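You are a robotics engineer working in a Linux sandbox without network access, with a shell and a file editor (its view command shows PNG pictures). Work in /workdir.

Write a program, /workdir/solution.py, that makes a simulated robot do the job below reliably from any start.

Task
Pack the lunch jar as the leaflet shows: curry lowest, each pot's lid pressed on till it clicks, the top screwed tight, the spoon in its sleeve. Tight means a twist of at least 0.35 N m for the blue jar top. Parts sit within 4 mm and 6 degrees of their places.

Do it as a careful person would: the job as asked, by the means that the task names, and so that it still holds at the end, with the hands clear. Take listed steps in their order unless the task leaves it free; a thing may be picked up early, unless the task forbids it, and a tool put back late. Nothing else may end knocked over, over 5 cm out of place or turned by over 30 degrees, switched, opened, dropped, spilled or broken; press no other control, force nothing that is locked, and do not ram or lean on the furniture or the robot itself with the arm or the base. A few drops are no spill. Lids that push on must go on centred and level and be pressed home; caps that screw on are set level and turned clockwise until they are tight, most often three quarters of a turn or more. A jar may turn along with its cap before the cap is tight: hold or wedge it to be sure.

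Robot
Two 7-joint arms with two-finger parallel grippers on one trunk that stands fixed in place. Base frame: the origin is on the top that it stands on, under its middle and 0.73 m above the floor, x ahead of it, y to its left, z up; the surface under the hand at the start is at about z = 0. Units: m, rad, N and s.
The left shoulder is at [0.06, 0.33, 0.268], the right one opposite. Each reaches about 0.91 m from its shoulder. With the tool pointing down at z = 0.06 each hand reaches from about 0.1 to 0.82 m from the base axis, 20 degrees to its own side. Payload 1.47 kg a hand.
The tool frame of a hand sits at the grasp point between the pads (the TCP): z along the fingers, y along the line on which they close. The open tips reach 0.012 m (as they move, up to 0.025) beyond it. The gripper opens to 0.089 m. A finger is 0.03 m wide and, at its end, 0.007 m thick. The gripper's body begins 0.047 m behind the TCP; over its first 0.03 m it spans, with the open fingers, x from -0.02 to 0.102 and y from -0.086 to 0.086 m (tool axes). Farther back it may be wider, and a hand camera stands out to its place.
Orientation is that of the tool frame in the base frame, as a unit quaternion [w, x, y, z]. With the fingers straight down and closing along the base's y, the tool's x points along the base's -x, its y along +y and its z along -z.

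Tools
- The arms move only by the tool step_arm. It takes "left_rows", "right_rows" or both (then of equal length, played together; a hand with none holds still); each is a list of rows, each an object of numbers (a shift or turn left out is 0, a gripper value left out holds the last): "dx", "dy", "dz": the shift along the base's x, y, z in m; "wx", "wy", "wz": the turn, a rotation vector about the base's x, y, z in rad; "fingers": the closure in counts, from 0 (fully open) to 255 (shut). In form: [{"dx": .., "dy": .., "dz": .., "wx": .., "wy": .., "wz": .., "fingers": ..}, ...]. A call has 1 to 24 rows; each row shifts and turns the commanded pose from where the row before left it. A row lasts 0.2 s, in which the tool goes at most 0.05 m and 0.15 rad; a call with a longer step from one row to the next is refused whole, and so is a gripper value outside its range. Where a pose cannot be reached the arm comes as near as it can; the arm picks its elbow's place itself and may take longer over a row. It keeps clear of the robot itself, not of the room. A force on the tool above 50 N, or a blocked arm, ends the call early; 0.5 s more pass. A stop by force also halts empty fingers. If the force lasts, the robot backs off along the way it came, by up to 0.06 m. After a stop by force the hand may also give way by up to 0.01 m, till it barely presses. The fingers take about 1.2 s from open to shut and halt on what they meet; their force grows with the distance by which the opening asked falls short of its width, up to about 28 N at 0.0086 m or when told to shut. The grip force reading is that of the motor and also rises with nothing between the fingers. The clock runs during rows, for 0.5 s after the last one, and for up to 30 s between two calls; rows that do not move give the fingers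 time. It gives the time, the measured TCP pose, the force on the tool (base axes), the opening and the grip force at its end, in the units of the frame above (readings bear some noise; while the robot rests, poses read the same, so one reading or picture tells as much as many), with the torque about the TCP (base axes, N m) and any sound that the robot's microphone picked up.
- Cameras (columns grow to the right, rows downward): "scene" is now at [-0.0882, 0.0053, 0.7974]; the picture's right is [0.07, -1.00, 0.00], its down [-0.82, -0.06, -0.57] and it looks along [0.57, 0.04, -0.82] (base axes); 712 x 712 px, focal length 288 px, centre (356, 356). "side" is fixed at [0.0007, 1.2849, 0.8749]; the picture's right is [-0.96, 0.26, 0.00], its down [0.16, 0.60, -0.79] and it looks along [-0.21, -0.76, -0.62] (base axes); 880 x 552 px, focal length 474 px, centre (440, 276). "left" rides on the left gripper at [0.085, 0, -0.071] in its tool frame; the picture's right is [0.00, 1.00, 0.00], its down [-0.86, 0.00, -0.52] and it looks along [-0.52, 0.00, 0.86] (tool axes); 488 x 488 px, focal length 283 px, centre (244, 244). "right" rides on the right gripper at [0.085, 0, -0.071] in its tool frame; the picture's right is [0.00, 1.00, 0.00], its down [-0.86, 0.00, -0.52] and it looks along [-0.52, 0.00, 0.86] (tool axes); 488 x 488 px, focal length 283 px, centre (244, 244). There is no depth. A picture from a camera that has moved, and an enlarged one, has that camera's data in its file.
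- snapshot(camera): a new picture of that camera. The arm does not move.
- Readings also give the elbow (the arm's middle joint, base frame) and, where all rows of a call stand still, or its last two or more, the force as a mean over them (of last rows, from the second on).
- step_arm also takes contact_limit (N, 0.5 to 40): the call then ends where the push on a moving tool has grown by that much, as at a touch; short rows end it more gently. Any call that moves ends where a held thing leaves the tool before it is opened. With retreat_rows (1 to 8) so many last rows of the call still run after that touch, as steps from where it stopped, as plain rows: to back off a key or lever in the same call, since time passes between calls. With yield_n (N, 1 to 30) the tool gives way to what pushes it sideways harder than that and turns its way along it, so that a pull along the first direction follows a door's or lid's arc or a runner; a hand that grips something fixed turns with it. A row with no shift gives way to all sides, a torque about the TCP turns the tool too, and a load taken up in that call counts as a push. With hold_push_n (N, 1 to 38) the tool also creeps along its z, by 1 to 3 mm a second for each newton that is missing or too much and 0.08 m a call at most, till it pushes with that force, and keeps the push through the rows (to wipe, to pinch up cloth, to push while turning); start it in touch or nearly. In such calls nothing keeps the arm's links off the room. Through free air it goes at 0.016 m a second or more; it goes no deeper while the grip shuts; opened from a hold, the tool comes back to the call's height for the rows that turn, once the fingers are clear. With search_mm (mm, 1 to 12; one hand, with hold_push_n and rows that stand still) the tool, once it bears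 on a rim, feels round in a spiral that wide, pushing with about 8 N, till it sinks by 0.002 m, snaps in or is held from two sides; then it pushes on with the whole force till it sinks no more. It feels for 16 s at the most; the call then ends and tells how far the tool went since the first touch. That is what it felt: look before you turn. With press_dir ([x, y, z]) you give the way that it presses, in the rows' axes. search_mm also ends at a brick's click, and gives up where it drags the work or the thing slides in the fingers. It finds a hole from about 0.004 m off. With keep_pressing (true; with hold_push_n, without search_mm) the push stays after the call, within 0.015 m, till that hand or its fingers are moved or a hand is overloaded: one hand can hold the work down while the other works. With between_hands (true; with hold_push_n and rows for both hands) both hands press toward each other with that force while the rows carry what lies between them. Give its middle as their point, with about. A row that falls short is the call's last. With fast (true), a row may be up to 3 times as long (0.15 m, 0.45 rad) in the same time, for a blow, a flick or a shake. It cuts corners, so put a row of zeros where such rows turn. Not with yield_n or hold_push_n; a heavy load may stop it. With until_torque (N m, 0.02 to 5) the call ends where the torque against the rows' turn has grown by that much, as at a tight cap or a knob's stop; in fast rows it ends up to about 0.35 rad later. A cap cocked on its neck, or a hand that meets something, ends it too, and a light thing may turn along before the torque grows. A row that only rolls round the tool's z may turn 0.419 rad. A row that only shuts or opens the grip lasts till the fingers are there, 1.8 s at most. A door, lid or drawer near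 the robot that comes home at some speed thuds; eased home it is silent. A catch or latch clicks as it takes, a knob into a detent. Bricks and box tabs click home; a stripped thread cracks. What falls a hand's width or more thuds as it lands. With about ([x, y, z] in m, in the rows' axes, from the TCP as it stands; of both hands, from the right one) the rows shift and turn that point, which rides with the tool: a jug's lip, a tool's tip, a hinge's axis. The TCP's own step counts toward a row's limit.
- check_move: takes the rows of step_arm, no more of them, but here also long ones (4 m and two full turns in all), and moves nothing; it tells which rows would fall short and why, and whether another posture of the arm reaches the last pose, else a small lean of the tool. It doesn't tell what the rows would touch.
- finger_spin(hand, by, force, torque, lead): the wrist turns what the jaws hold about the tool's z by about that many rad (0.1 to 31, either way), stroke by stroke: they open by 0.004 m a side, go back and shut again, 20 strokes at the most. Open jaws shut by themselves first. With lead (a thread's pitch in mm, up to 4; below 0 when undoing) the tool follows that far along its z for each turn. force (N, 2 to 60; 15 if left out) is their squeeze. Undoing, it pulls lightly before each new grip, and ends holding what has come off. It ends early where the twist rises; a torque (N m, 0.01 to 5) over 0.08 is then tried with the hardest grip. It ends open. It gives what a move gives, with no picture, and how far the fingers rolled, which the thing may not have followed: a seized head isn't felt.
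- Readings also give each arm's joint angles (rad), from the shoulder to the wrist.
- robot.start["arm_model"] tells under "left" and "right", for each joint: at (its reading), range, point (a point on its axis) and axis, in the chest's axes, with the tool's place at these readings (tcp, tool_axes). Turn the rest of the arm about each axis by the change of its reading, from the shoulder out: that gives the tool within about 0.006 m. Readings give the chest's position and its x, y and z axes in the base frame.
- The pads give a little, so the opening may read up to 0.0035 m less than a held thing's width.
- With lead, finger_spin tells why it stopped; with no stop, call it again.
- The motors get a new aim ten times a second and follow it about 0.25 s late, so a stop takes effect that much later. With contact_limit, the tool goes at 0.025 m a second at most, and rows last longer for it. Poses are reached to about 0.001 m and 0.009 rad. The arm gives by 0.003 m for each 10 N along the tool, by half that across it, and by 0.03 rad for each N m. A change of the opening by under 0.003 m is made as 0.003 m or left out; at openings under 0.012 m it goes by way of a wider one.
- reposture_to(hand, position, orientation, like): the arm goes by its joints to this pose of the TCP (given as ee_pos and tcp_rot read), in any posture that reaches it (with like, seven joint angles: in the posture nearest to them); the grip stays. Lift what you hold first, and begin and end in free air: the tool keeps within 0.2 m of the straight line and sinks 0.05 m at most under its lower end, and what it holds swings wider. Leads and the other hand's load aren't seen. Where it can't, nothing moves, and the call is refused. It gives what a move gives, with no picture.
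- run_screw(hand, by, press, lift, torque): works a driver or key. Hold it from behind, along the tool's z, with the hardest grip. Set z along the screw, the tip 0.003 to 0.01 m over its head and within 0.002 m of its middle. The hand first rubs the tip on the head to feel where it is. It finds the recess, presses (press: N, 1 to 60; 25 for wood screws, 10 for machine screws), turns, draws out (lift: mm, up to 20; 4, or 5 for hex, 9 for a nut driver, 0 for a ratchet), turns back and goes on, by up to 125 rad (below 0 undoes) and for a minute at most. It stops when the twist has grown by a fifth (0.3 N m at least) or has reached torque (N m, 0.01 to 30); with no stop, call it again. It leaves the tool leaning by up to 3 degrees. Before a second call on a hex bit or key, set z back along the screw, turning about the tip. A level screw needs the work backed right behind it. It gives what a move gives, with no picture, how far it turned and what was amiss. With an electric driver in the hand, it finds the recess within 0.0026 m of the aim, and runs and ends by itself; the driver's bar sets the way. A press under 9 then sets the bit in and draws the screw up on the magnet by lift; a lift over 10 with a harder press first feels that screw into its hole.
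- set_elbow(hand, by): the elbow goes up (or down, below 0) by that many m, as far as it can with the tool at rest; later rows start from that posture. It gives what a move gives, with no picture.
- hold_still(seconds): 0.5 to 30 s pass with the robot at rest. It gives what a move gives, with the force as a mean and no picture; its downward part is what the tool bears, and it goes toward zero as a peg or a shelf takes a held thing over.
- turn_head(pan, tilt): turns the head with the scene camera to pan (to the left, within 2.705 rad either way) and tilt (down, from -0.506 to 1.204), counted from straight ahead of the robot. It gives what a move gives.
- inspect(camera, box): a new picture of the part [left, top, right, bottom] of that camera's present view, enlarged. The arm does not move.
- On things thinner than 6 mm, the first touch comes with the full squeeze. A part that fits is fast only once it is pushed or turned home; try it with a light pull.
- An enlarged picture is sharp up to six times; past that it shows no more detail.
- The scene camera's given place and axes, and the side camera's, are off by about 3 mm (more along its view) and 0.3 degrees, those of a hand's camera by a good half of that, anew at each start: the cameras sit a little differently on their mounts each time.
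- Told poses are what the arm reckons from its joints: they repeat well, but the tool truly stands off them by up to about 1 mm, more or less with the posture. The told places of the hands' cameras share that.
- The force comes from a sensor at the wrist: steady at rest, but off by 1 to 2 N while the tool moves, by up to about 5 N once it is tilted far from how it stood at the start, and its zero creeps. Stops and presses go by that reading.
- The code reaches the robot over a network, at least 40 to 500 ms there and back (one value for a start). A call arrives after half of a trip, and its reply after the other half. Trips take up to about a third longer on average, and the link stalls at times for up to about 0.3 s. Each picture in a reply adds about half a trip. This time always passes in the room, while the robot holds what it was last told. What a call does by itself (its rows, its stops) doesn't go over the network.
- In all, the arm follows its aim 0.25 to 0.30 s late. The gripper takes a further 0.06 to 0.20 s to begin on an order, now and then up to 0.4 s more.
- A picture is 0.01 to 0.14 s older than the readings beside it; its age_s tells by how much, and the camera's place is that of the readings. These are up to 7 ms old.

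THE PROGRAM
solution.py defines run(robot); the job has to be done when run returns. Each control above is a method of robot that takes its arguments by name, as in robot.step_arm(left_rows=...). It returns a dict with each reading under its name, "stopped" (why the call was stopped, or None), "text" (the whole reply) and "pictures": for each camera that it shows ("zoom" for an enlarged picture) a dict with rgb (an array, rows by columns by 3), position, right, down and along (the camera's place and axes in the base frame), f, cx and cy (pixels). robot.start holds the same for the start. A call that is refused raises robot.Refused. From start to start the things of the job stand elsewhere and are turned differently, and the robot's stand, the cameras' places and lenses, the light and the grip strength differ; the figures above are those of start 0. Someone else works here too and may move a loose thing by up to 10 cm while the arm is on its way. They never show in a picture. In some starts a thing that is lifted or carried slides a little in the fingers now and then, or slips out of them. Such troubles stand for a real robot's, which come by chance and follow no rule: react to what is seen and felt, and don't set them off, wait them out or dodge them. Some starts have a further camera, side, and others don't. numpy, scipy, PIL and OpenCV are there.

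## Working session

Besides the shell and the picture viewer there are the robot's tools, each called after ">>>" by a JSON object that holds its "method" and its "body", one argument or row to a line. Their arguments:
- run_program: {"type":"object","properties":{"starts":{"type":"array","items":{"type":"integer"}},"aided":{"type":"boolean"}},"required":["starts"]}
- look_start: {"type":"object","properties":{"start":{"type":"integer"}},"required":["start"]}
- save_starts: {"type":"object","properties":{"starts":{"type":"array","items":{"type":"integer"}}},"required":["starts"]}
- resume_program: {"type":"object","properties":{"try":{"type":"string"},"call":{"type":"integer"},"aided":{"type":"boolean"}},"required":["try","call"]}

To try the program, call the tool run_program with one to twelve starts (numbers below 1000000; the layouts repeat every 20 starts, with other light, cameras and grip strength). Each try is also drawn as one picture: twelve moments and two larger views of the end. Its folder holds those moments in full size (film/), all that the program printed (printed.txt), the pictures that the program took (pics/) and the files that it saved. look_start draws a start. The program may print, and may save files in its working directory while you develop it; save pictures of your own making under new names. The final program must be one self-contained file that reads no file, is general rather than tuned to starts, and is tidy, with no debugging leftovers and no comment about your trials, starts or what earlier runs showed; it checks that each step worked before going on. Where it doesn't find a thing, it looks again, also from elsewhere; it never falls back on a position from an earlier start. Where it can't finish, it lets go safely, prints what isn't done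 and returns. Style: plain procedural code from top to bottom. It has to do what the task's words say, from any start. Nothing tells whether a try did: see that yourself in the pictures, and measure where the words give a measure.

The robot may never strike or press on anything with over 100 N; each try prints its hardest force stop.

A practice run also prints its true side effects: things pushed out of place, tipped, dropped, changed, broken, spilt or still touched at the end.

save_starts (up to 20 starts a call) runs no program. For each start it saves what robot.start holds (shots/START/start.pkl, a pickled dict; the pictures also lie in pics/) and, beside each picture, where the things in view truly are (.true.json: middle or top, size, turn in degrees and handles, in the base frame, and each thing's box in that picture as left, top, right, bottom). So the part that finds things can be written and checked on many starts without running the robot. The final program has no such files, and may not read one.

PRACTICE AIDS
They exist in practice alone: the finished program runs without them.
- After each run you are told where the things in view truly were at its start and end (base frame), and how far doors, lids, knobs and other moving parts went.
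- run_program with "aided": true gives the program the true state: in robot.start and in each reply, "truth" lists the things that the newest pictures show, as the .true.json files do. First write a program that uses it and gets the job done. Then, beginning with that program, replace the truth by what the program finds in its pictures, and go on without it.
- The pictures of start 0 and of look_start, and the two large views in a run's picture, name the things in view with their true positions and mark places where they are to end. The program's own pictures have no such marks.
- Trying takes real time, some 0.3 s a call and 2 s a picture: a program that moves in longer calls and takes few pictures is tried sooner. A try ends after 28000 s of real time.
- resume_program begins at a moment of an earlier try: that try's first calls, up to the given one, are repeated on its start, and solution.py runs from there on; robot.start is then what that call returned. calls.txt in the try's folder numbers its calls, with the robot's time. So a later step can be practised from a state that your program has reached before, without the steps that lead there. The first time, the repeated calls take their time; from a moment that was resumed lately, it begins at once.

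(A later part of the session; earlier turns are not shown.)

```bash
cd /workdir && cat src/c_move.py src/d_see.py
```

```text
# ---------------------------------------------------------------- moving

def call(robot, control, **arguments):
    """Use one of the robot's controls and keep the readings that it gives."""
    try:
        reply = getattr(robot, control)(**arguments)
    except robot.Refused as refusal:
        raise RuntimeError(f"{control} was refused: {refusal}")
    readings.update(reply)
    trace(control, arguments, reply)  #D
    return reply


def tool_pose(hand):
    w, x, y, z = readings[hand + "_tcp_rot"]
    return np.array(readings[hand + "_ee_pos"]), Rotation.from_quat([x, y, z, w]).as_matrix()


def opening_of(hand):
    return readings[hand + "_gripper_width"]


def step(robot, hand, rows, **options):
    return call(robot, "step_arm", **{hand + "_rows": rows}, **options)


def set_fingers(robot, hand, opening):
    """Open the fingers to a width; 0 shuts them with the full squeeze."""
    step(robot, hand, [{"fingers": round(255 * (1 - opening / FULL_OPENING))}])


def rows_for(shift, spin, pace):
    count = max(1, int(np.ceil(max(np.linalg.norm(shift) / pace, np.linalg.norm(spin) / 0.1))))
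    keys = ("dx", "dy", "dz", "wx", "wy", "wz")
    return [dict(zip(keys, (np.concatenate([shift, spin]) / count).tolist()))] * count


def move_by(robot, hand, shift, spin=ANY, touch=None, pace=0.02):
    """Move in a straight line; with touch (N), stop at a contact.  True if it got there."""
    rows = rows_for(shift, spin, pace)
    for first in range(0, len(rows), 24):
        options = {"contact_limit": touch} if touch else {}
        if step(robot, hand, rows[first:first + 24], **options)["stopped"]:
            return False
    return True


def move_to(robot, hand, position, axes=None, touch=None, pace=0.02):
    here, now = tool_pose(hand)
    spin = ANY if axes is None else rotvec_of(axes @ now.T)
    return move_by(robot, hand, position - here, spin, touch, pace)


def go_to(robot, hand, position, axes=None, touch=None):
    """Move in a straight line through what should be free air."""
    if not move_to(robot, hand, position, axes, touch):
        raise RuntimeError(f"the {hand} hand was stopped: {readings['stopped']}")


def rise_to(robot, hand, z):
    """Lift a hand to a height at least; a stop as the fingers leave what they touched is gone on from."""
    for _ in range(3):
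        here = tool_pose(hand)[0]
        if here[2] > z - 0.003 or move_to(robot, hand, at_height(here, z)):
            return
    raise RuntimeError(f"the {hand} hand cannot rise: {readings['stopped']}")


def swing_to(robot, hand, position, axes, joints):
    """Go by the joints to a pose in a chosen posture."""
    x, y, z, w = Rotation.from_matrix(axes).as_quat()
    reply = call(robot, "reposture_to", hand=hand, position=position.tolist(),
                 orientation=[w, x, y, z], like=joints.tolist())
    if reply["stopped"]:
        raise RuntimeError(f"the {hand} arm was stopped: {reply['stopped']}")


def followed(hand, joints, first, last, axes):
    """The postures that the arm takes as its tool moves along a straight line."""
    way = [np.array(joints)]
    for position in np.linspace(first, last, 9)[1:]:
        way.append(converge(hand, way[-1][None], position, axes, 3)[0][0])
    return np.array(way)


def travel(robot, goal, least, back=0.0):
    """Bring a hand over a planned pose, or back from there, at the lowest clear height from least up."""
    hand, axes = goal["hand"], goal["axes"]
    for other in HANDS:
        if other != hand:
            park(robot, other)
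    here, now = tool_pose(hand)
    for z in np.arange(least, 0.42, 0.015):
        over = at_height(goal["position"], z)
        place = over - back * heading(yaw_of(axes))
        first = followed(hand, readings[hand + "_joint angles"], here, at_height(here, max(z, here[2])), now)[-1]
        last = followed(hand, followed(hand, goal["joints"], goal["position"], over, axes)[-1], over, place, axes)
        tcp, tool, _, _ = chain(hand, np.vstack([np.linspace(first, last[-1], 30), last]))
        if clearance(tcp[:, None] + goal["shape"] @ tool.transpose(0, 2, 1), obstacles()).min() > 0.018:
            break
    else:
        raise RuntimeError(f"the {hand} hand has no clear way")
    if z > here[2] + 0.003:
        go_to(robot, hand, at_height(here, z))
    swing_to(robot, hand, place, axes, last[-1])


def park(robot, hand):
    """Hold a hand high on its own side, out of the other's way and of the head camera's view."""
    place = at_height(arms[hand]["point"][0] + [0.24, SIDE[hand] * ELBOW_ROOM[hand] * 0.4, 0.0], 0.60)
    if np.linalg.norm(tool_pose(hand)[0] - place) > 0.01:
        goal = plan(hand, place, pointing_down(-SIDE[hand] * np.pi / 2), hand_points(FULL_OPENING))
        rise_to(robot, hand, 0.26)
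        swing_to(robot, hand, place, goal["axes"], goal["joints"])


# ---------------------------------------------------------------- shapes
# An edge is a row of four vectors: a point, the edge's direction, the side that it shows
# from (zero: any) and the colour on its left less that on its right.

def ring(radius, z, facing, colour, count=48):
    """Edges round a circle, the inside on their left; facing 1 shows from outside, -1 from across."""
    out = np.array([heading(a) for a in np.linspace(0, 2 * np.pi, count, endpoint=False)])
    return np.stack([out * radius + UP * z, np.cross(UP, out), out * facing, np.tile(colour, (count, 1))], 1)


def line(first, last, colour, facing=(0, 0, 0), count=12):
    first, last = np.array(first), np.array(last)
    return np.array([[point, last - first, facing, colour] for point in np.linspace(first, last, count)])


def both_sides(edges):
    """Edges together with their mirror image in y."""
    return np.concatenate([edges, edges * [[1, -1, 1], [-1, 1, -1], [1, -1, 1], [1, 1, 1]]])


def round_edges(name):
    """The edges of a thing that look the same however it is turned, from the middle of its foot."""
    colour, _, kind = name.rpartition(" ")
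    hue = HUE[colour or "blue"]
    if kind == "lid":
        rings = [(LID_R, LID_HEIGHT, -1, hue), (LID_R, LID_HEIGHT, 1, BRIGHT), (RECESS_R, LID_HEIGHT, 0, -BRIGHT)]
    elif kind == "pot":
        top = POT_HEIGHT[colour]
        rings = [(POT_R, top, -1, hue), (POT_R, top, 1, BRIGHT), (POT_INNER_R, top, 0, -BRIGHT)]
    elif kind == "top":
        rings = [(TOP_R, TOP_SHOULDER, -1, hue), (TOP_R, 0, 1, hue), (KNOB_R, TOP_HEIGHT, 0, BRIGHT)]
    else:
        rings = [(NECK_R, JAR_HEIGHT, -1, (BRIGHT + hue) / 1.4), (MOUTH_R, JAR_HEIGHT, 0, -BRIGHT),
                 (NECK_R, JAR_SHOULDER, 1, BRIGHT), (JAR_R, 0, 1, hue)]
    return np.concatenate([ring(*each) for each in rings])


def bar_edges():
    return both_sides(line((0.033, BAR_WIDTH / 2, LID_HEIGHT), (-0.033, BAR_WIDTH / 2, LID_HEIGHT), BRIGHT, count=20))


def sleeve_edges():
    """The sleeve's mouth and outer wall, from the middle of the jar's foot, with x toward the sleeve."""
    near, far, half, top = SLOT_R + SLOT_DEPTH / 2, SLOT_R - SLOT_DEPTH / 2, SLOT_WIDTH / 2, SLEEVE_HEIGHT
    side, outward = SLEEVE_WIDTH / 2, (1, 0, 0.2)
    return both_sides(np.concatenate([
        line((near, 0, top), (near, half, top), -BRIGHT, outward, 5),
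        line((near, half, top), (far, half, top), -BRIGHT, outward, 5),
        line((far, half, top), (far, 0, top), -BRIGHT, outward, 5),
        line((SLEEVE_R, side, top), (JAR_R, side, top), ANY, outward, 5),
        line((SLEEVE_R, 0, top), (SLEEVE_R, side, top), ANY, outward, 5),
        line((SLEEVE_R, side, SLEEVE_FOOT), (SLEEVE_R, side, top), ANY, outward, 10),
        line((SLEEVE_R, 0, SLEEVE_FOOT), (SLEEVE_R, side, SLEEVE_FOOT), HUE["blue"], outward, 5)]))


def spoon_edges(lowest):
    """The spoon from lowest up, from the middle of the handle's end, with x to the bowl's flat side."""
    front, half, middle = HANDLE_THICKNESS / 2, HANDLE_WIDTH / 2, SPOON_LENGTH - BOWL_LENGTH / 2
    bowl = [[(BOWL_RIM, BOWL_WIDTH / 2 * np.sin(a), middle - BOWL_LENGTH / 2 * np.cos(a)),
             (0, BOWL_WIDTH * np.cos(a), BOWL_LENGTH * np.sin(a)), ANY, ANY] for a in np.linspace(0.6, 2.2, 16)]
    handle = line((front, half, lowest), (front, half, SPOON_LENGTH - BOWL_LENGTH), ANY, count=16)
    return both_sides(np.concatenate([bowl, handle, line((front, 0, lowest), (front, half, lowest), ANY, count=6)]))


def board_edges():
    x, y = np.array(BOARD_SIZE) / 2
    corners = [(x, -y, BOARD_TOP), (x, y, BOARD_TOP), (-x, y, BOARD_TOP), (-x, -y, BOARD_TOP)]
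    return np.concatenate([line(corners[k - 1], corners[k], HUE["wood"], count=30) for k in range(4)])


# ---------------------------------------------------------------- pictures

def project(view, points):
    offset = points - view["position"]
    depth = np.maximum(offset @ view["along"], 1e-3)
    return np.stack([view["cx"] + view["f"] * (offset @ view["right"]) / depth,
                     view["cy"] + view["f"] * (offset @ view["down"]) / depth], -1)


def sample(image, pixels):
    """An image's values at rows of pixel places; zero outside it."""
    return cv2.remap(image, (pixels - 0.5).astype(np.float32), None, cv2.INTER_LINEAR)


def prepare(picture, blur=0.8):
    """A picture with its colour gradients, evened out in contrast, and a plane that marks what is in view."""
    view = {key: np.array(picture[key], float) for key in ("position", "right", "down", "along", "f", "cx", "cy")}
    view["rgb"] = np.asarray(picture["rgb"])[..., :3].astype(np.float32)
    level = np.log(cv2.GaussianBlur(view["rgb"], (0, 0), blur) + 25)
    du, dv = cv2.Sobel(level, cv2.CV_32F, 1, 0) / 8, cv2.Sobel(level, cv2.CV_32F, 0, 1) / 8
    energy = cv2.GaussianBlur((du * du + dv * dv).sum(2), (0, 0), 3 * blur) + (0.03 / blur) ** 2
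    view["du"], view["dv"] = du / np.sqrt(energy)[..., None], dv / np.sqrt(energy)[..., None]
    view["seen"] = np.ones_like(energy)
    return view


def hide(view, points):
    """Mark what lies behind the hull of some points as out of view."""
    hull = cv2.convexHull(project(view, points).astype(np.int32))
    cv2.fillConvexPoly(view["seen"], hull, 0)
    cv2.polylines(view["seen"], [hull], True, 0, 7)


def edge_score(views, edges, positions, axes):
    """How well a shape's edges lie on those of the pictures, for each of many poses."""
    points, tangents, facing = (edges[:, k] @ np.swapaxes(axes, -1, -2) for k in range(3))
    points = points + positions[:, None]
    found, counted = 0.0, 0.1 * len(edges)
    for view in views:
        pixels = project(view, points)
        way = project(view, points + 1e-4 * tangents) - pixels
        way /= np.linalg.norm(way, axis=-1, keepdims=True) + 1e-12
        du, dv = sample(view["du"], pixels), sample(view["dv"], pixels)
        across, along = du * way[..., 1:] - dv * way[..., :1], du * way[..., :1] + dv * way[..., 1:]
        strength = (0.5 * np.linalg.norm(across, axis=-1) + 0.5 * (across * edges[:, 3]).sum(-1)
                    - 0.5 * np.linalg.norm(along, axis=-1))
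        weight = sample(view["seen"], pixels) * (((view["position"] - points) * facing).sum(-1) >= 0)
        found, counted = found + (weight * strength).sum(1), counted + weight.sum(1)
    return found / counted


def search(views, edges, pose, moves, count):
    """The best pose on a grid of up to count steps of each move (a shift and a turn, six numbers)."""
    steps = np.stack(np.meshgrid(*[np.arange(-count, count + 1)] * len(moves)), -1).reshape(-1, len(moves))
    changes = steps @ np.array(moves)
    positions, axes = pose["position"] + changes[:, :3], turn(changes[:, 3:]) @ pose["axes"]
    scores = edge_score(views, edges, positions, axes) - 1e-6 * np.abs(steps).sum(1)
    best = int(np.argmax(scores))
    return {"position": positions[best], "axes": axes[best], "score": float(scores[best])}


def refine(views, edges, pose, moves):
    """Climb to the nearest best pose in ever smaller steps."""
    for scale in (1, 0.5, 0.25, 0.1):
        for _ in range(12):
            before, pose = pose, search(views, edges, pose, scale * np.array(moves), 1)
            if np.array_equal(before["position"], pose["position"]) and np.allclose(before["axes"], pose["axes"]):
                break
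    return pose


def colour_mask(view, colour):
    hue, saturation, value = np.moveaxis(cv2.cvtColor(view["rgb"] / 255, cv2.COLOR_RGB2HSV), -1, 0)
    middle, spread, least, most = COLOUR_RANGE[colour]
    inside = (np.abs((hue - middle + 180) % 360 - 180) < spread) & (saturation > least) & (saturation <= most)
    return (inside & (value > 0.08)).astype(np.float32) * view["seen"]


def level_grid(low, high, z, spacing):
    x, y = np.meshgrid(np.arange(low[0], high[0], spacing), np.arange(low[1], high[1], spacing))
    return np.stack([x, y, np.full_like(x, z)], -1)


def find_board(view):
    """The board as the rectangle round the largest patch of wood on the table."""
    grid = level_grid(*TABLE, BOARD_TOP, 0.003)
    wood = (sample(colour_mask(view, "wood"), project(view, grid)) > 0.5).astype(np.uint8)
    wood = cv2.morphologyEx(wood, cv2.MORPH_OPEN, np.ones((3, 3), np.uint8))
    count, labels, stats, _ = cv2.connectedComponentsWithStats(cv2.dilate(wood, np.ones((7, 7), np.uint8)))
    if count < 2:
        return None
    patch = grid[(labels == 1 + np.argmax(stats[1:, cv2.CC_STAT_AREA])) & (wood > 0)]
    middle, _, degrees = cv2.minAreaRect(patch[:, :2].astype(np.float32))
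    pose = {"position": at_height(middle, 0.0), "axes": turn(UP * np.radians((degrees + 45) % 90 - 45))}
    pose = search([view], board_edges(), pose, [0.003 * X, 0.004 * Y, 0.015 * YAW], 9)
    return refine([view], board_edges(), pose, [0.002 * X, 0.002 * Y, 0.01 * YAW])


def find_round(view, name, z, taken):
    """The best place on the table for a round thing with its foot at z, away from the taken places."""
    colour, _, kind = name.rpartition(" ")
    radius, height = {"lid": (0.041, LID_HEIGHT), "pot": (POT_R - 0.002, POT_HEIGHT.get(colour)),
                      "top": (0.043, TOP_DISC), "jar": (JAR_R, JAR_HEIGHT / 2)}[kind]
    places = level_grid(TABLE[0], (world["board"]["back"], TABLE[1][1]), z, 0.003)
    mask = cv2.blur(colour_mask(view, colour or "blue"), (3, 3))
    match = sum(sample(mask, project(view, places + point)) for point in ring(radius, height, 0, ANY, 16)[:, 0])
    for place in taken:
        match[np.linalg.norm(places[..., :2] - place[:2], axis=-1) < 0.06] = 0
    likely = np.argsort(-match.ravel())[:2500]
    places, match = places.reshape(-1, 3)[likely], match.ravel()[likely] / 16
    scores = edge_score([view], round_edges(name), places, np.eye(3)) * np.minimum(1, match / 0.2)
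    found = []
    for _ in range(3):
        pose = {"position": places[np.argmax(scores)], "axes": np.eye(3)}
        scores[np.linalg.norm(places - pose["position"], axis=1) < 0.03] = -1
        found.append(fit_round([view], name, pose, 0.003, lean=kind == "lid"))
        rim = found[-1]["position"] + ring(radius, height, 0, ANY)[:, 0] @ found[-1]["axes"].T
        found[-1]["score"] *= min(1, sample(mask, project(view, rim[None])).mean() / 0.25)
    return max(found, key=lambda pose: pose["score"])


def fit_round(views, name, guess, reach, lean=False, depth=False):
    """Fit a round thing within reach of a guess; with lean its tilt is free, with depth its distance."""
    edges = round_edges(name)
    starts = [guess]
    if lean:
        starts += [{**guess, "axes": turn(0.22 * heading(a))} for a in np.arange(6) * np.pi / 3]
    pose = max((search(views, edges, start, [0.0015 * X, 0.0015 * Y], round(reach / 0.0015)) for start in starts),
               key=lambda pose: pose["score"])
    moves = [0.001 * X, 0.001 * Y]
    if depth:
        sight = pose["position"] - views[0]["position"]
        moves.append(0.002 * np.append(sight / np.linalg.norm(sight), ANY))
    if lean:
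        moves += [0.04 * ROLL, 0.04 * PITCH]
    pose = refine(views, edges, pose, moves)
    if name.endswith("lid"):
        spin = np.append(ANY, pose["axes"][:, 2])
        pose = search(views, bar_edges(), pose, [0.03 * spin], 53)
        bar = refine(views, bar_edges(), pose, [0.015 * spin])
        pose = refine(views, np.concatenate([edges, bar_edges()]), bar, moves[:2] + [0.01 * spin])
        pose["bar"] = bar["score"]
    return pose
```

```bash
cd /workdir && cat src/e_look.py src/f_act.py src/z_debug.py
```

```text
# ---------------------------------------------------------------- looking

def enlarged(robot, camera, view, points):
    """A new picture of the part of a camera's view that holds some points."""
    pixels = project(view, points)
    size = view["rgb"].shape[1::-1]
    box = [*np.clip(pixels.min(0) - 8, 0, size), *np.clip(pixels.max(0) + 8, 0, size)]
    return call(robot, "inspect", camera=camera, box=[int(edge) for edge in box])["pictures"]["zoom"]


def hand_view(hand, picture, blur=0.8):
    """A hand camera's picture, with the camera where it truly sits and the fingers marked."""
    position, axes = tool_pose(hand)
    view = prepare(picture, blur)
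    view["position"] = view["position"] - axes @ arms[hand]["lens error"]
    half = opening_of(hand) / 2
    for side in (1, -1):
        for part in (FINGER[:4], FINGER[2:]):
            hide(view, position + np.array([(x * width, side * (half + y), z) for width, y, z in part
                                            for x in (1, -1)]) @ axes.T)
    return view


def look(robot, hand):
    return hand_view(hand, call(robot, "snapshot", camera=hand)["pictures"][hand])


def look_closer(robot, hand, view, points):
    return hand_view(hand, enlarged(robot, hand, view, points), 1.0)


def shift_stack(name, position):
    """Note a thing's new place, and that of what is in it or on it."""
    shift = position - world[name]["position"]
    world[name] = {**world[name], "position": position}
    for other, base in resting_on.items():
        if base == name and other in world:
            shift_stack(other, world[other]["position"] + shift)


def note_place(name, pose):
    """Note where a thing was seen; what is fixed to it or stands in it has moved with it."""
    lowest = name
    while lowest in resting_on:
        lowest = resting_on[lowest]
    shift = pose["position"] - world[name]["position"]
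    if lowest != name and np.linalg.norm(shift) > 0.008:
        shift_stack(lowest, world[lowest]["position"] + at_height(shift, 0.0))
    shift_stack(name, pose["position"])
    world[name]["axes"] = pose["axes"]


def measure(view, name, reach=0.015):
    """Measure a round thing that should be near where it was last seen."""
    known = world[name]
    free = name.endswith("lid")
    pose = fit_round([view], name, {"position": known["position"], "axes": np.eye(3)}, reach, free, free)
    dbg("measure", name, fmt(pose), "moved", ((pose["position"] - known["position"]) * 1000).round(1), truth_of(name, pose))  #D
    if pose["score"] < 0.5 or pose.get("bar", 1.0) < 0.5:
        raise RuntimeError(f"the {name} is not where it was")
    if not free:
        pose["axes"] = known["axes"]
    elif tilt_of(pose["axes"]) < 0.06:
        pose["axes"] = turn(UP * yaw_of(pose["axes"]))
    note_place(name, pose)
    return pose


def measure_load(hand, view):
    """Measure how a held lid or top sits in the fingers, and mark what it hides."""
    load = arms[hand]["load"]
    position, axes = tool_pose(hand)
    edges = round_edges(load["name"])
    if load["name"].endswith("lid"):
        edges = np.concatenate([edges, bar_edges()])
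    x, y, z = (np.append(axis, ANY) for axis in axes.T)
    pitch, roll = np.append(ANY, axes[:, 1]), np.append(ANY, axes[:, 0])
    pose = {"position": position + axes @ load["position"], "axes": axes @ load["axes"]}
    pose = search([view], edges, pose, [0.0012 * x, 0.001 * z, 0.035 * pitch], 7)
    pose = refine([view], edges, pose, [0.001 * x, 0.001 * y, 0.001 * z, 0.02 * pitch, 0.01 * roll])
    load.update(position=(pose["position"] - position) @ axes, axes=axes.T @ pose["axes"])
    dbg("load", load["name"], "%.2f" % pose["score"], (load["position"] * 1000).round(1), "tilt", np.degrees(load["axes"][:2, 2]).round(1), "w", opening_of(hand), truth_of(load["name"], pose))  #D
    if pose["score"] < 0.5:
        raise RuntimeError(f"the {load['name']} is not in the fingers")
    hide(view, position + load_points(load) @ axes.T)


def survey(robot):
    """Find the board and every thing that stands on its own, with the head camera."""
    for hand in HANDS:
        park(robot, hand)
    call(robot, "turn_head", pan=0.0, tilt=1.1)
    whole = prepare(call(robot, "snapshot", camera="scene")["pictures"]["scene"])
    corners = np.array([(x, y, 0.0) for x, _ in TABLE for _, y in TABLE])
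    view = prepare(enlarged(robot, "scene", whole, corners), 1.0)
    board = find_board(view)
    if board is None or board["score"] < 0.3:
        raise RuntimeError("the board is not to be seen")
    world["board"] = {**board, "back": board["position"][0] + BOARD_SIZE[0] / 2 + 0.03}
    if "spoon" not in world:
        world["spoon"] = {"position": board["position"] + board["axes"] @ STAND_ON_BOARD,
                          "axes": board["axes"] @ turn(-UP * np.pi / 2)}
    missing = find_things(view, [name for name in ROUND_THINGS if name not in resting_on], [])
    for hand in sorted(HANDS, key=lambda hand: "red lid" in missing and hand == "left"):
        if missing:
            place = board["position"] + [-0.03, SIDE[hand] * 0.24, 0.36]
            goal = plan(hand, place, pointing_down(-SIDE[hand] * 0.8), hand_points(FULL_OPENING))
            set_fingers(robot, hand, FULL_OPENING)
            travel(robot, goal, place[2])
            taken = [world[name]["position"] for name in ROUND_THINGS if name in world and name not in missing]
            missing = find_things(look(robot, hand), missing, taken)
    if missing:
        raise RuntimeError("not found: " + ", ".join(missing))


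def find_things(view, names, taken):
    """Note where things are in a picture, and give the names of those that it does not show."""
    missing = []
    for name in names:
        pose = find_round(view, name, BOARD_TOP, taken)
        dbg("found", name, fmt(pose), truth_of(name, pose))  #D
        if pose["score"] < (0.7 if name.endswith("lid") else 0.45):
            missing.append(name)
            continue
        taken = taken + [pose["position"]]
        world.setdefault(name, pose)
        note_place(name, pose if name.endswith("lid") else {**pose, "axes": world[name]["axes"]})
    return missing


def calibrate(robot, hand):
    """Find how a hand's camera sits, and which way the sleeve points, from three views round the jar."""
    jar = world["jar"]
    over = jar["position"] + UP * (JAR_HEIGHT + 0.1)
    goal = choose([(hand, over, pointing_down(yaw), 0) for yaw in np.arange(6)], hand_points(0.034), None,
                  "over the jar")
    set_fingers(robot, hand, 0.034)
    views, rows, places = [], [], []
    for roll in (-2.1, 0.0, 2.1):
        goal["joints"][6] = roll
        goal["axes"] = pointing_down(yaw_of(chain(hand, goal["joints"][None])[1][0]))
        travel(robot, goal, over[2])
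        views.append(look(robot, hand))
        pose = fit_round(views[-1:], "jar", jar, 0.018, depth=True)
        if pose["score"] < 0.5:
            raise RuntimeError("the jar is not where it was")
        rows.append(np.hstack([np.eye(3)[:, :2], tool_pose(hand)[1]]))
        places.append(pose["position"] - UP * BOARD_TOP)
    solved = np.linalg.lstsq(np.vstack(rows), np.concatenate(places), rcond=None)[0]
    dbg("calibrate", hand, (solved * 1000).round(1), "res %.2f" % (1000 * np.abs(np.vstack(rows) @ solved - np.concatenate(places)).max()))  #D
    if np.abs(np.vstack(rows) @ solved - np.concatenate(places)).max() > 0.0015:
        raise RuntimeError("the views of the jar do not agree")
    arms[hand]["lens error"] = arms[hand]["lens error"] + solved[2:]
    for view, row in zip(views, rows):
        view["position"] = view["position"] - row[:, 2:] @ solved[2:]
    pose = search(views, sleeve_edges(), {**jar, "position": at_height(solved, BOARD_TOP)}, [0.015 * YAW], 210)
    dbg("sleeve", fmt(pose), truth_of("jar", pose))  #D
    note_place("jar", pose)


# ---------------------------------------------------------------- handling

def weight_on(robot, hand):
    """The downward pull on a hand at rest, from the sensor's own zero."""
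    return -call(robot, "hold_still", seconds=0.5)[hand + "_mean force"][2]


def facing(down, toward):
    """Tool axes with the fingers along one direction and the camera's side nearest to another."""
    x = toward - down * (toward @ down)
    x /= np.linalg.norm(x)
    return np.column_stack([x, np.cross(down, x), down])


def lid_grip(lid, axes, depth):
    """Where the TCP goes for the fingertips to be a depth into a lid's recess."""
    lean = np.abs(lid["axes"][:, 2] @ axes)
    tips = lid["position"] + lid["axes"][:, 2] * (LID_HEIGHT - depth + 0.015 * lean[0] + 0.02 * lean[1])
    return tips - axes[:, 2] * TIP_REACH


def lid_options(name, depth, most_lean):
    """Tool poses astride a lid's bar: square to the lid or, at a cost, leaning clear of an arm's stand."""
    lid = world[name]
    normal, bar = lid["axes"][:, 2], lid["axes"][:, 0]
    shoulder = min((arms[hand]["point"][0] for hand in HANDS), key=lambda point: apart(point, lid["position"]))
    away = at_height(lid["position"] - shoulder, 0.0) / apart(shoulder, lid["position"])
    uprights = [normal] + [turn(np.cross(UP, away) * lean) @ UP for lean in (0.0, 0.09, 0.18, 0.26)
                           if lean <= most_lean]
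    options = []
    for upright in uprights:
        for sense in (1, -1):
            axes = facing(-upright, sense * bar)
            lean = np.abs(normal @ axes)
            options += [(hand, lid_grip(lid, axes, depth), axes, 25 * lean[0] + 40 * lean[1]) for hand in HANDS]
    return options


def reach_lid(robot, name, opening, depth, most_lean=0.3):
    """Bring open fingers down astride a lid's bar, looking twice on the way.  Gives the hand."""
    for height in (0.09, 0.09, 0.09):
        goal = choose(lid_options(name, depth, most_lean), hand_points(opening), world[name]["position"],
                      f"at the {name}")
        hand = goal["hand"]
        travel(robot, goal, goal["position"][2] + height)
        set_fingers(robot, hand, opening)
        before = world[name]["axes"]
        lid = measure(look(robot, hand), name)
        if abs(lid["axes"][:, 0] @ before[:, 0]) > 0.97 and lid["axes"][:, 2] @ before[:, 2] > 0.99:
            break
    else:
        raise RuntimeError(f"the {name} keeps changing")
    for height in (0.035, 0.0):
        axes = facing(goal["axes"][:, 2], lid["axes"][:, 0] * np.sign(lid["axes"][:, 0] @ goal["axes"][:, 0]))
        position = lid_grip(lid, axes, depth)
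        if height:
            go_to(robot, hand, position - axes[:, 2] * height, axes, touch=6)
            lid = measure(look(robot, hand), name, 0.004)
        else:
            move_to(robot, hand, position, axes, touch=3, pace=0.003)
    if np.linalg.norm(tool_pose(hand)[0] - position) > 0.004:
        raise RuntimeError(f"the fingers met something at the {name}")
    return hand


def grip(robot, hand, name, width, with_pot=False):
    """Shut the fingers on a thing and note how it sits in them."""
    set_fingers(robot, hand, 0.0)
    if abs(opening_of(hand) - width) > 0.004:
        raise RuntimeError(f"the fingers did not close on the {name}")
    position, axes = tool_pose(hand)
    thing = world.pop(name)
    if with_pot:
        del world[resting_on[name]]
    else:
        resting_on.pop(name, None)
    arms[hand]["load"] = {"name": name, "with pot": with_pot, "width": opening_of(hand),
                          "position": (thing["position"] - position) @ axes, "axes": axes.T @ thing["axes"]}


def release(robot, hand, opening):
    """Open the fingers and note where what they held now stands."""
    load, (position, axes) = arms[hand]["load"], tool_pose(hand)
    arms[hand]["load"] = None
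    world[load["name"]] = {"position": position + axes @ load["position"], "axes": axes @ load["axes"]}
    if load["with pot"]:
        below = LID_HEIGHT - FLANGE - POT_HEIGHT[load["name"].split()[0]]
        world[resting_on[load["name"]]] = {"position": world[load["name"]]["position"] + UP * below, "axes": np.eye(3)}
    set_fingers(robot, hand, opening)


def holding_pose(hand, position, yaw):
    """The tool pose that puts a hand's load level at a place."""
    load = arms[hand]["load"]
    axes = turn(UP * yaw) @ load["axes"].T
    return position - axes @ load["position"], axes


def plan_placing(hand, target, position, yaws):
    """The plan that sets a hand's load at a place, turned by one of the yaws (each with its cost)."""
    options = [(hand, *holding_pose(hand, position, yaw), cost) for yaw, cost in yaws]
    load = arms[hand]["load"]
    goal = choose(options, hand_points(load["width"], load), world[target]["position"], f"at the {target}")
    return goal, yaw_of(goal["axes"] @ load["axes"])


def bring_over(robot, hand, target, seat, entry, yaws):
    """Hold a round load level just over a round target.

    Seat and entry are the heights of the load's foot over the target's foot when it is home and when it
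    first comes level with the target's rim.  Gives the yaw that the load is held at.
    """
    goal, yaw = plan_placing(hand, target, world[target]["position"] + UP * seat, yaws)
    travel(robot, goal, goal["position"][2] + entry - seat + 0.045, back=0.05)
    view = look(robot, hand)
    measure_load(hand, view)
    measure(view, target)
    for _ in range(3):
        position, axes = holding_pose(hand, world[target]["position"] + UP * (entry + 0.012), yaw)
        if apart(position, tool_pose(hand)[0]) > 0.005:
            go_to(robot, hand, at_height(position, tool_pose(hand)[0][2]), axes)
        go_to(robot, hand, position, axes, touch=6)
        view = look(robot, hand)
        measure_load(hand, view)
        still = refine([view], round_edges(target), world[target], [0.0005 * X, 0.0005 * Y])
        dbg("still", target, fmt(still), ((still["position"] - world[target]["position"]) * 1000).round(1))  #D
        if still["score"] < 0.2:
            raise RuntimeError(f"the {target} is not where it was")
        position, axes = holding_pose(hand, world[target]["position"] + UP * (entry + 0.012), yaw)
        if apart(position, tool_pose(hand)[0]) < 0.0015 and axes[:, 2] @ tool_pose(hand)[1][:, 2] > np.cos(0.03):
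            return yaw
    raise RuntimeError(f"the {arms[hand]['load']['name']} does not stay put in the fingers")


def lower_load(robot, hand, position, yaw, touch, pace):
    """Lower a load toward a place till it touches.  Gives how far its foot is still over that place."""
    goal, axes = holding_pose(hand, position, yaw)
    move_to(robot, hand, goal, axes, touch, pace)
    return tool_pose(hand)[0][2] - goal[2]


def weigh_and_lift(robot, hand):
    """Lift what was just gripped clear of its rest, and give its weight."""
    rise = tool_pose(hand)[0] + UP * 0.025
    go_to(robot, hand, rise)
    return weight_on(robot, hand)


# ---------------------------------------------------------------- the steps of the job

ANY_YAW = [(yaw, 0.0) for yaw in np.arange(12) * np.pi / 6]


def set_lid(robot, colour):
    """Take a lid by its bar and let it settle into its pot."""
    lid, pot = colour + " lid", colour + " pot"
    hand = reach_lid(robot, lid, 0.034, 0.009)
    grip(robot, hand, lid, BAR_WIDTH)
    go_to(robot, hand, tool_pose(hand)[0] + UP * 0.03)
    measure_load(hand, look(robot, hand))
    seat = POT_HEIGHT[colour] + FLANGE - LID_HEIGHT
    yaw = bring_over(robot, hand, pot, seat, POT_HEIGHT[colour], ANY_YAW)
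    short = lower_load(robot, hand, world[pot]["position"] + UP * seat, yaw, 2, 0.0015)
    dbg("lid short", round(short, 4), readings["stopped"])  #D
    if short > 0.013:
        raise RuntimeError(f"the {lid} met something over its pot")
    release(robot, hand, 0.028)
    world[lid] = {"position": world[pot]["position"] + UP * (seat + 0.002), "axes": turn(UP * yaw)}
    resting_on[lid] = pot
    rise_to(robot, hand, tool_pose(hand)[0][2] + 0.04)


def press_lid(robot, colour):
    """Press a lid home with both fingertips till it clicks."""
    lid = colour + " lid"
    hand = reach_lid(robot, lid, 0.028, RECESS_DEPTH, most_lean=0.0)
    for force in (20, 28):
        clicked = "snap" in step(robot, hand, [{}] * 8, hold_push_n=force, yield_n=1)["text"]
        if clicked:
            break
    rise_to(robot, hand, tool_pose(hand)[0][2] + 0.04)
    if not clicked:
        raise RuntimeError(f"the {lid} did not click")


def stow_pot(robot, colour):
    """Carry a closed pot by its lid's bar and stand it in the jar."""
    lid, pot = colour + " lid", colour + " pot"
    hand = reach_lid(robot, lid, 0.03, 0.0075, most_lean=0.1)
    empty = weight_on(robot, hand)
    grip(robot, hand, lid, BAR_WIDTH, with_pot=True)
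    go_to(robot, hand, tool_pose(hand)[0] + UP * 0.03)
    weight = weight_on(robot, hand) - empty
    dbg("weight", weight)  #D
    measure_load(hand, look(robot, hand))
    hang = POT_HEIGHT[colour] + FLANGE - LID_HEIGHT
    floor = JAR_FLOOR + sum(POT_HEIGHT[each] + FLANGE for each in ORDER[:ORDER.index(colour)])
    sleeve = yaw_of(world["jar"]["axes"])
    yaws = [(sleeve, 0.0), (sleeve + np.pi, 0.0)] + [(yaw, 50.0) for yaw, _ in ANY_YAW]
    yaw = bring_over(robot, hand, "jar", floor + hang, JAR_HEIGHT + hang, yaws)
    home = world["jar"]["position"] + UP * (floor + hang)
    lowest = max(home[2] - 0.002, holding_pose(hand, home, yaw)[0][2] * 0 + home[2] + 0.083 - holding_pose(hand, home, yaw)[0][2])
    if lower_load(robot, hand, at_height(home, lowest + 0.008), yaw, 4, 0.004) > 0.003:
        raise RuntimeError(f"the {pot} caught in the jar")
    short = lower_load(robot, hand, at_height(home, lowest), yaw, 2, 0.001)
    dbg("pot short", round(short, 4), tool_pose(hand)[0], readings["stopped"])  #D
    release(robot, hand, 0.019)
    resting_on[pot] = "jar"
    rise_to(robot, hand, BOARD_TOP + JAR_HEIGHT + 0.07)


def reach_top(robot, hand_options, roll=None):
    """Bring open fingers down round the top's knob, looking twice on the way.  Gives the hand."""
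    reach = UP * (TOP_DISC + 0.0245)
    options = [(hand, world["top"]["position"] + reach, pointing_down(yaw), 0) for hand in hand_options
               for yaw, _ in ANY_YAW]
    goal = choose(options, hand_points(0.066), world["top"]["position"], "at the top")
    hand = goal["hand"]
    if roll is not None:
        goal["joints"][6] = roll
        goal["axes"] = pointing_down(yaw_of(chain(hand, goal["joints"][None])[1][0]))
    travel(robot, goal, goal["position"][2] + 0.09)
    set_fingers(robot, hand, 0.066)
    measure(look(robot, hand), "top")
    go_to(robot, hand, world["top"]["position"] + reach + UP * 0.045, goal["axes"], touch=6)
    measure(look(robot, hand), "top", 0.004)
    move_to(robot, hand, world["top"]["position"] + reach, goal["axes"], touch=4, pace=0.004)
    if np.linalg.norm(tool_pose(hand)[0] - world["top"]["position"] - reach) > 0.004:
        raise RuntimeError("the fingers met something at the top")
    return hand


def set_top(robot):
    """Take the top by its knob and stand it level on the jar's neck."""
    hand = reach_top(robot, HANDS)
    grip(robot, hand, "top", 2 * KNOB_R)
    go_to(robot, hand, tool_pose(hand)[0] + UP * 0.03)
    measure_load(hand, look(robot, hand))
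    stack = JAR_FLOOR + sum(POT_HEIGHT.values()) + 3 * FLANGE
    yaw = bring_over(robot, hand, "jar", TOP_START, stack, ANY_YAW)
    home = world["jar"]["position"] + UP * TOP_START
    lower_load(robot, hand, home + UP * 0.008, yaw, 4, 0.004)
    short = lower_load(robot, hand, home - UP * 0.003, yaw, 2.5, 0.001) - 0.003
    dbg("top short", round(short, 4), tool_pose(hand)[0], readings["stopped"])  #D
    if short > 0.0025:
        raise RuntimeError("the top caught over the jar's neck")
    release(robot, hand, 0.066)
    resting_on["top"] = "jar"
    rise_to(robot, hand, tool_pose(hand)[0][2] + 0.04)


def screw_top(robot):
    """Turn the top clockwise, stroke by stroke, till the wrist reads a tight twist."""
    hand = reach_top(robot, HANDS, roll=2.2)
    axis, axes = tool_pose(hand)
    for _ in range(8):
        free = readings[hand + "_torque"][2]
        set_fingers(robot, hand, 0.0)
        if abs(opening_of(hand) - 2 * KNOB_R) > 0.004:
            raise RuntimeError("the fingers did not close on the top's knob")
        first = yaw_of(tool_pose(hand)[1])
        step(robot, hand, [{"wz": -0.15}] * 24, hold_push_n=6, until_torque=0.2)
        twist = readings[hand + "_torque"][2] - free
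        dbg("stroke", tool_pose(hand)[0], round(twist, 2), readings["stopped"])  #D
        for _ in range(5):
            if not 0.2 < twist < TIGHTENING:
                break
            more = min(0.2, (TIGHTENING + 0.05 - twist) / 1.5)
            step(robot, hand, [{"wz": -more / 3}] * 3 + [{}] * 2, hold_push_n=12)
            twist = readings[hand + "_torque"][2] - free
            dbg("twist", tool_pose(hand)[0], round(twist, 2), readings["stopped"])  #D
        z = tool_pose(hand)[0][2]
        turned = (first - yaw_of(tool_pose(hand)[1]) + 0.3) % (2 * np.pi) - 0.3
        set_fingers(robot, hand, 0.064)
        if twist >= TIGHTENING:
            break
        move_to(robot, hand, at_height(axis, z))
        step(robot, hand, [{"wz": turned / 12}] * 12)
        move_to(robot, hand, at_height(axis, z), axes)
    rise_to(robot, hand, z + 0.05)
    world["top"]["position"] = world["top"]["position"] + UP * (z - axis[2])
    if twist < TIGHTENING:
        raise RuntimeError("the top did not get tight")


def measure_held_spoon(robot, hand):
    """Measure how the spoon hangs in the fingers.  Gives the enlarged picture."""
    load, (position, axes) = arms[hand]["load"], tool_pose(hand)
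    view = look_closer(robot, hand, look(robot, hand), position + np.array(
        [(x, y, z) for x in (-0.03, 0.02) for y in (-0.025, 0.025) for z in (-0.005, 0.18)]) @ axes.T)
    x, y, z = (np.append(axis, ANY) for axis in axes.T)
    pose = {"position": position + axes @ load["position"], "axes": axes @ load["axes"]}
    swings = [np.append(np.cross(axis, pose["position"] - position), axis) for axis in axes.T[:2]]
    pose = search([view], spoon_edges(0.0), pose, [0.0007 * y, 0.006 * swings[0], 0.008 * swings[1], 0.0012 * z], 4)
    pose = refine([view], spoon_edges(0.0), pose, [0.0005 * x, 0.0005 * y, 0.0005 * z, *(0.004 * np.array(swings))])
    load.update(position=(pose["position"] - position) @ axes, axes=axes.T @ pose["axes"])
    dbg("load spoon", "%.2f" % pose["score"], (load["position"] * 1000).round(1), "tilt", np.degrees(load["axes"][:2, 2]).round(1), "w", opening_of(hand), truth_of("spoon", pose))  #D
    if pose["score"] < 0.3:
        raise RuntimeError("the spoon is not in the fingers")
    hide(view, pose["position"] + spoon_edges(0.0)[:, 0] @ pose["axes"].T)
    return view


def sheathe_spoon(robot):
    """Take the spoon by the edges of its bowl and lower its handle into the sleeve."""
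    grasp = np.array([0.011, 0.0, SPOON_LENGTH - 0.016])
    spoon = world["spoon"]
    options = [(hand, spoon["position"] + spoon["axes"] @ grasp, spoon["axes"] @ FLIP, 0) for hand in HANDS]
    goal = choose(options, hand_points(0.056), spoon["position"], "at the spoon")
    hand = goal["hand"]
    travel(robot, goal, goal["position"][2] + 0.065)
    set_fingers(robot, hand, 0.056)
    for height in (0.035, 0.0):
        view = look(robot, hand)
        spoon = search([view], spoon_edges(STAND_HEIGHT), spoon, [0.001 * X, 0.001 * Y], 15)
        spoon = refine([view], spoon_edges(STAND_HEIGHT), spoon, [0.001 * X, 0.001 * Y])
        dbg("spoon", fmt(spoon), truth_of("spoon", spoon))  #D
        if spoon["score"] < 0.3:
            raise RuntimeError("the spoon is not in its stand")
        go_to(robot, hand, spoon["position"] + spoon["axes"] @ grasp + UP * height, spoon["axes"] @ FLIP, touch=4)
    world["spoon"] = spoon
    grip(robot, hand, "spoon", BOWL_WIDTH)
    go_to(robot, hand, tool_pose(hand)[0] + UP * (STAND_HEIGHT + 0.015), touch=8)
    measure_held_spoon(robot, hand)
    jar = world["jar"]
    home = jar["position"] + jar["axes"] @ [SLOT_R, 0, SLEEVE_FLOOR]
    goal, yaw = plan_placing(hand, "jar", home, [(yaw_of(jar["axes"]), 0)])
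    travel(robot, goal, goal["position"][2] + SLEEVE_HEIGHT)
    for _ in range(6):
        mouth = jar["position"] + jar["axes"] @ [SLOT_R, 0, SLEEVE_HEIGHT]
        position, axes = holding_pose(hand, mouth + UP * 0.012, yaw_of(jar["axes"]))
        go_to(robot, hand, position, axes, touch=3)
        view = measure_held_spoon(robot, hand)
        jar = search([view], sleeve_edges(), jar, [0.0005 * X, 0.0005 * Y], 12)
        jar = refine([view], sleeve_edges(), jar, [0.0005 * X, 0.0005 * Y])
        dbg("sleeve", fmt(jar), truth_of("jar", jar))  #D
        mouth = jar["position"] + jar["axes"] @ [SLOT_R, 0, SLEEVE_HEIGHT]
        if apart(holding_pose(hand, mouth, yaw)[0], tool_pose(hand)[0]) > 0.002:
            continue
        move_to(robot, hand, *holding_pose(hand, mouth + UP * 0.003, yaw), touch=2, pace=0.003)
        dbg("off", ((tool_pose(hand)[0] - holding_pose(hand, mouth, yaw)[0]) @ jar["axes"] * 1000).round(1))  #D
        if lower_load(robot, hand, mouth - UP * 0.008, yaw, 1.5, 0.001) < 0.003:
            break
    else:
        raise RuntimeError("the spoon does not go into the sleeve")
    short = lower_load(robot, hand, at_height(mouth, home[2] + 0.001), yaw, 3, 0.003)
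    dbg("spoon short", round(short, 4), tool_pose(hand)[0], readings["stopped"])  #D
    release(robot, hand, 0.05)
    resting_on["spoon"] = "jar"
    rise_to(robot, hand, 0.22)


def run(robot):
    readings.update(robot.start)
    load_arms(robot.start)
    begin(robot)  #D
    try:
        survey(robot)
        for hand in ("right", "left"):
            calibrate(robot, hand)
        for colour in ORDER:
            set_lid(robot, colour)
            press_lid(robot, colour)
            stow_pot(robot, colour)
        set_top(robot)
        screw_top(robot)
        sheathe_spoon(robot)
        for hand in HANDS:
            park(robot, hand)
    except RuntimeError as trouble:
        print("TROUBLE", trouble)
        call(robot, "snapshot", camera="scene")


TRUTH = {}
TNAME = {'yellow lid':'yellow pot lid','green lid':'green pot lid','red lid':'red pot lid','yellow pot':'yellow curry pot','green pot':'green rice pot','red pot':'red relish pot','jar':'lunch jar','top':'blue jar top','spoon':'lunch spoon'}
NCALL = [0]
LOG = []
def begin(robot):
    np.set_printoptions(precision=4, suppress=True, linewidth=200)
def dbg(*a):
    line = ' '.join(str(x) for x in ('%d %.0fs' % (NCALL[0], readings.get('time_s', 0)),) + a)
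    with open('log.txt', 'a') as f: f.write(line + '\n')
def fmt(p):
    return '%s yaw %.1f tilt %.1f score %.2f%s' % (p['position'].round(4), np.degrees(yaw_of(p['axes'])), np.degrees(tilt_of(p['axes'])), p.get('score', 0), ' bar %.2f' % p['bar'] if 'bar' in p else '')
def truth_of(name, p):
    t = TRUTH.get(TNAME[name])
    if not t: return ''
    half = {'lid': .007, 'top': .0265, 'spoon': .064, 'jar': .052}.get(name.split()[-1]) or POT_HEIGHT[name.split()[0]] / 2
    c = p['position'] + p['axes'][:, 2] * half
    if name == 'jar': c = c + 0.007 * heading(np.radians(t['yaw']))
    if name == 'spoon': c = c - 0.001 * p['axes'][:, 0]
    return '| err %s true yaw %d tilt %d' % (((c - t['centre']) * 1000).round(1), t['yaw'], t['tilt'])
def trace(control, arguments, reply):
    NCALL[0] += 1
    if reply.get('pictures'):
        TRUTH.clear()
        for t in reply.get('truth') or []:
            if 'size' in t: TRUTH[t['name']] = t
        import pickle
        with open('pics.pkl', 'ab') as f:
            pickle.dump(dict(n=NCALL[0], readings={k: v for k, v in readings.items() if k not in ('pictures', 'arm_model')}, world={k: dict(v) for k, v in world.items()},
                             arms={h: dict(lens=arms[h]['lens error'], load=dict(arms[h]['load']) if arms[h]['load'] else None) for h in HANDS}, camera=arguments.get('camera'), pic=list(reply['pictures'].values())[0]), f)
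    extra = [l for l in reply['text'].split('\n') if l.startswith(('heard', 'stopped'))]
    if extra:
        h = 'left' if 'left_rows' in arguments or arguments.get('hand') == 'left' else 'right'
        dbg('  ', control, [e[:90] for e in extra], reply[h + '_ee_pos'], reply[h + '_wrist_force'])
```

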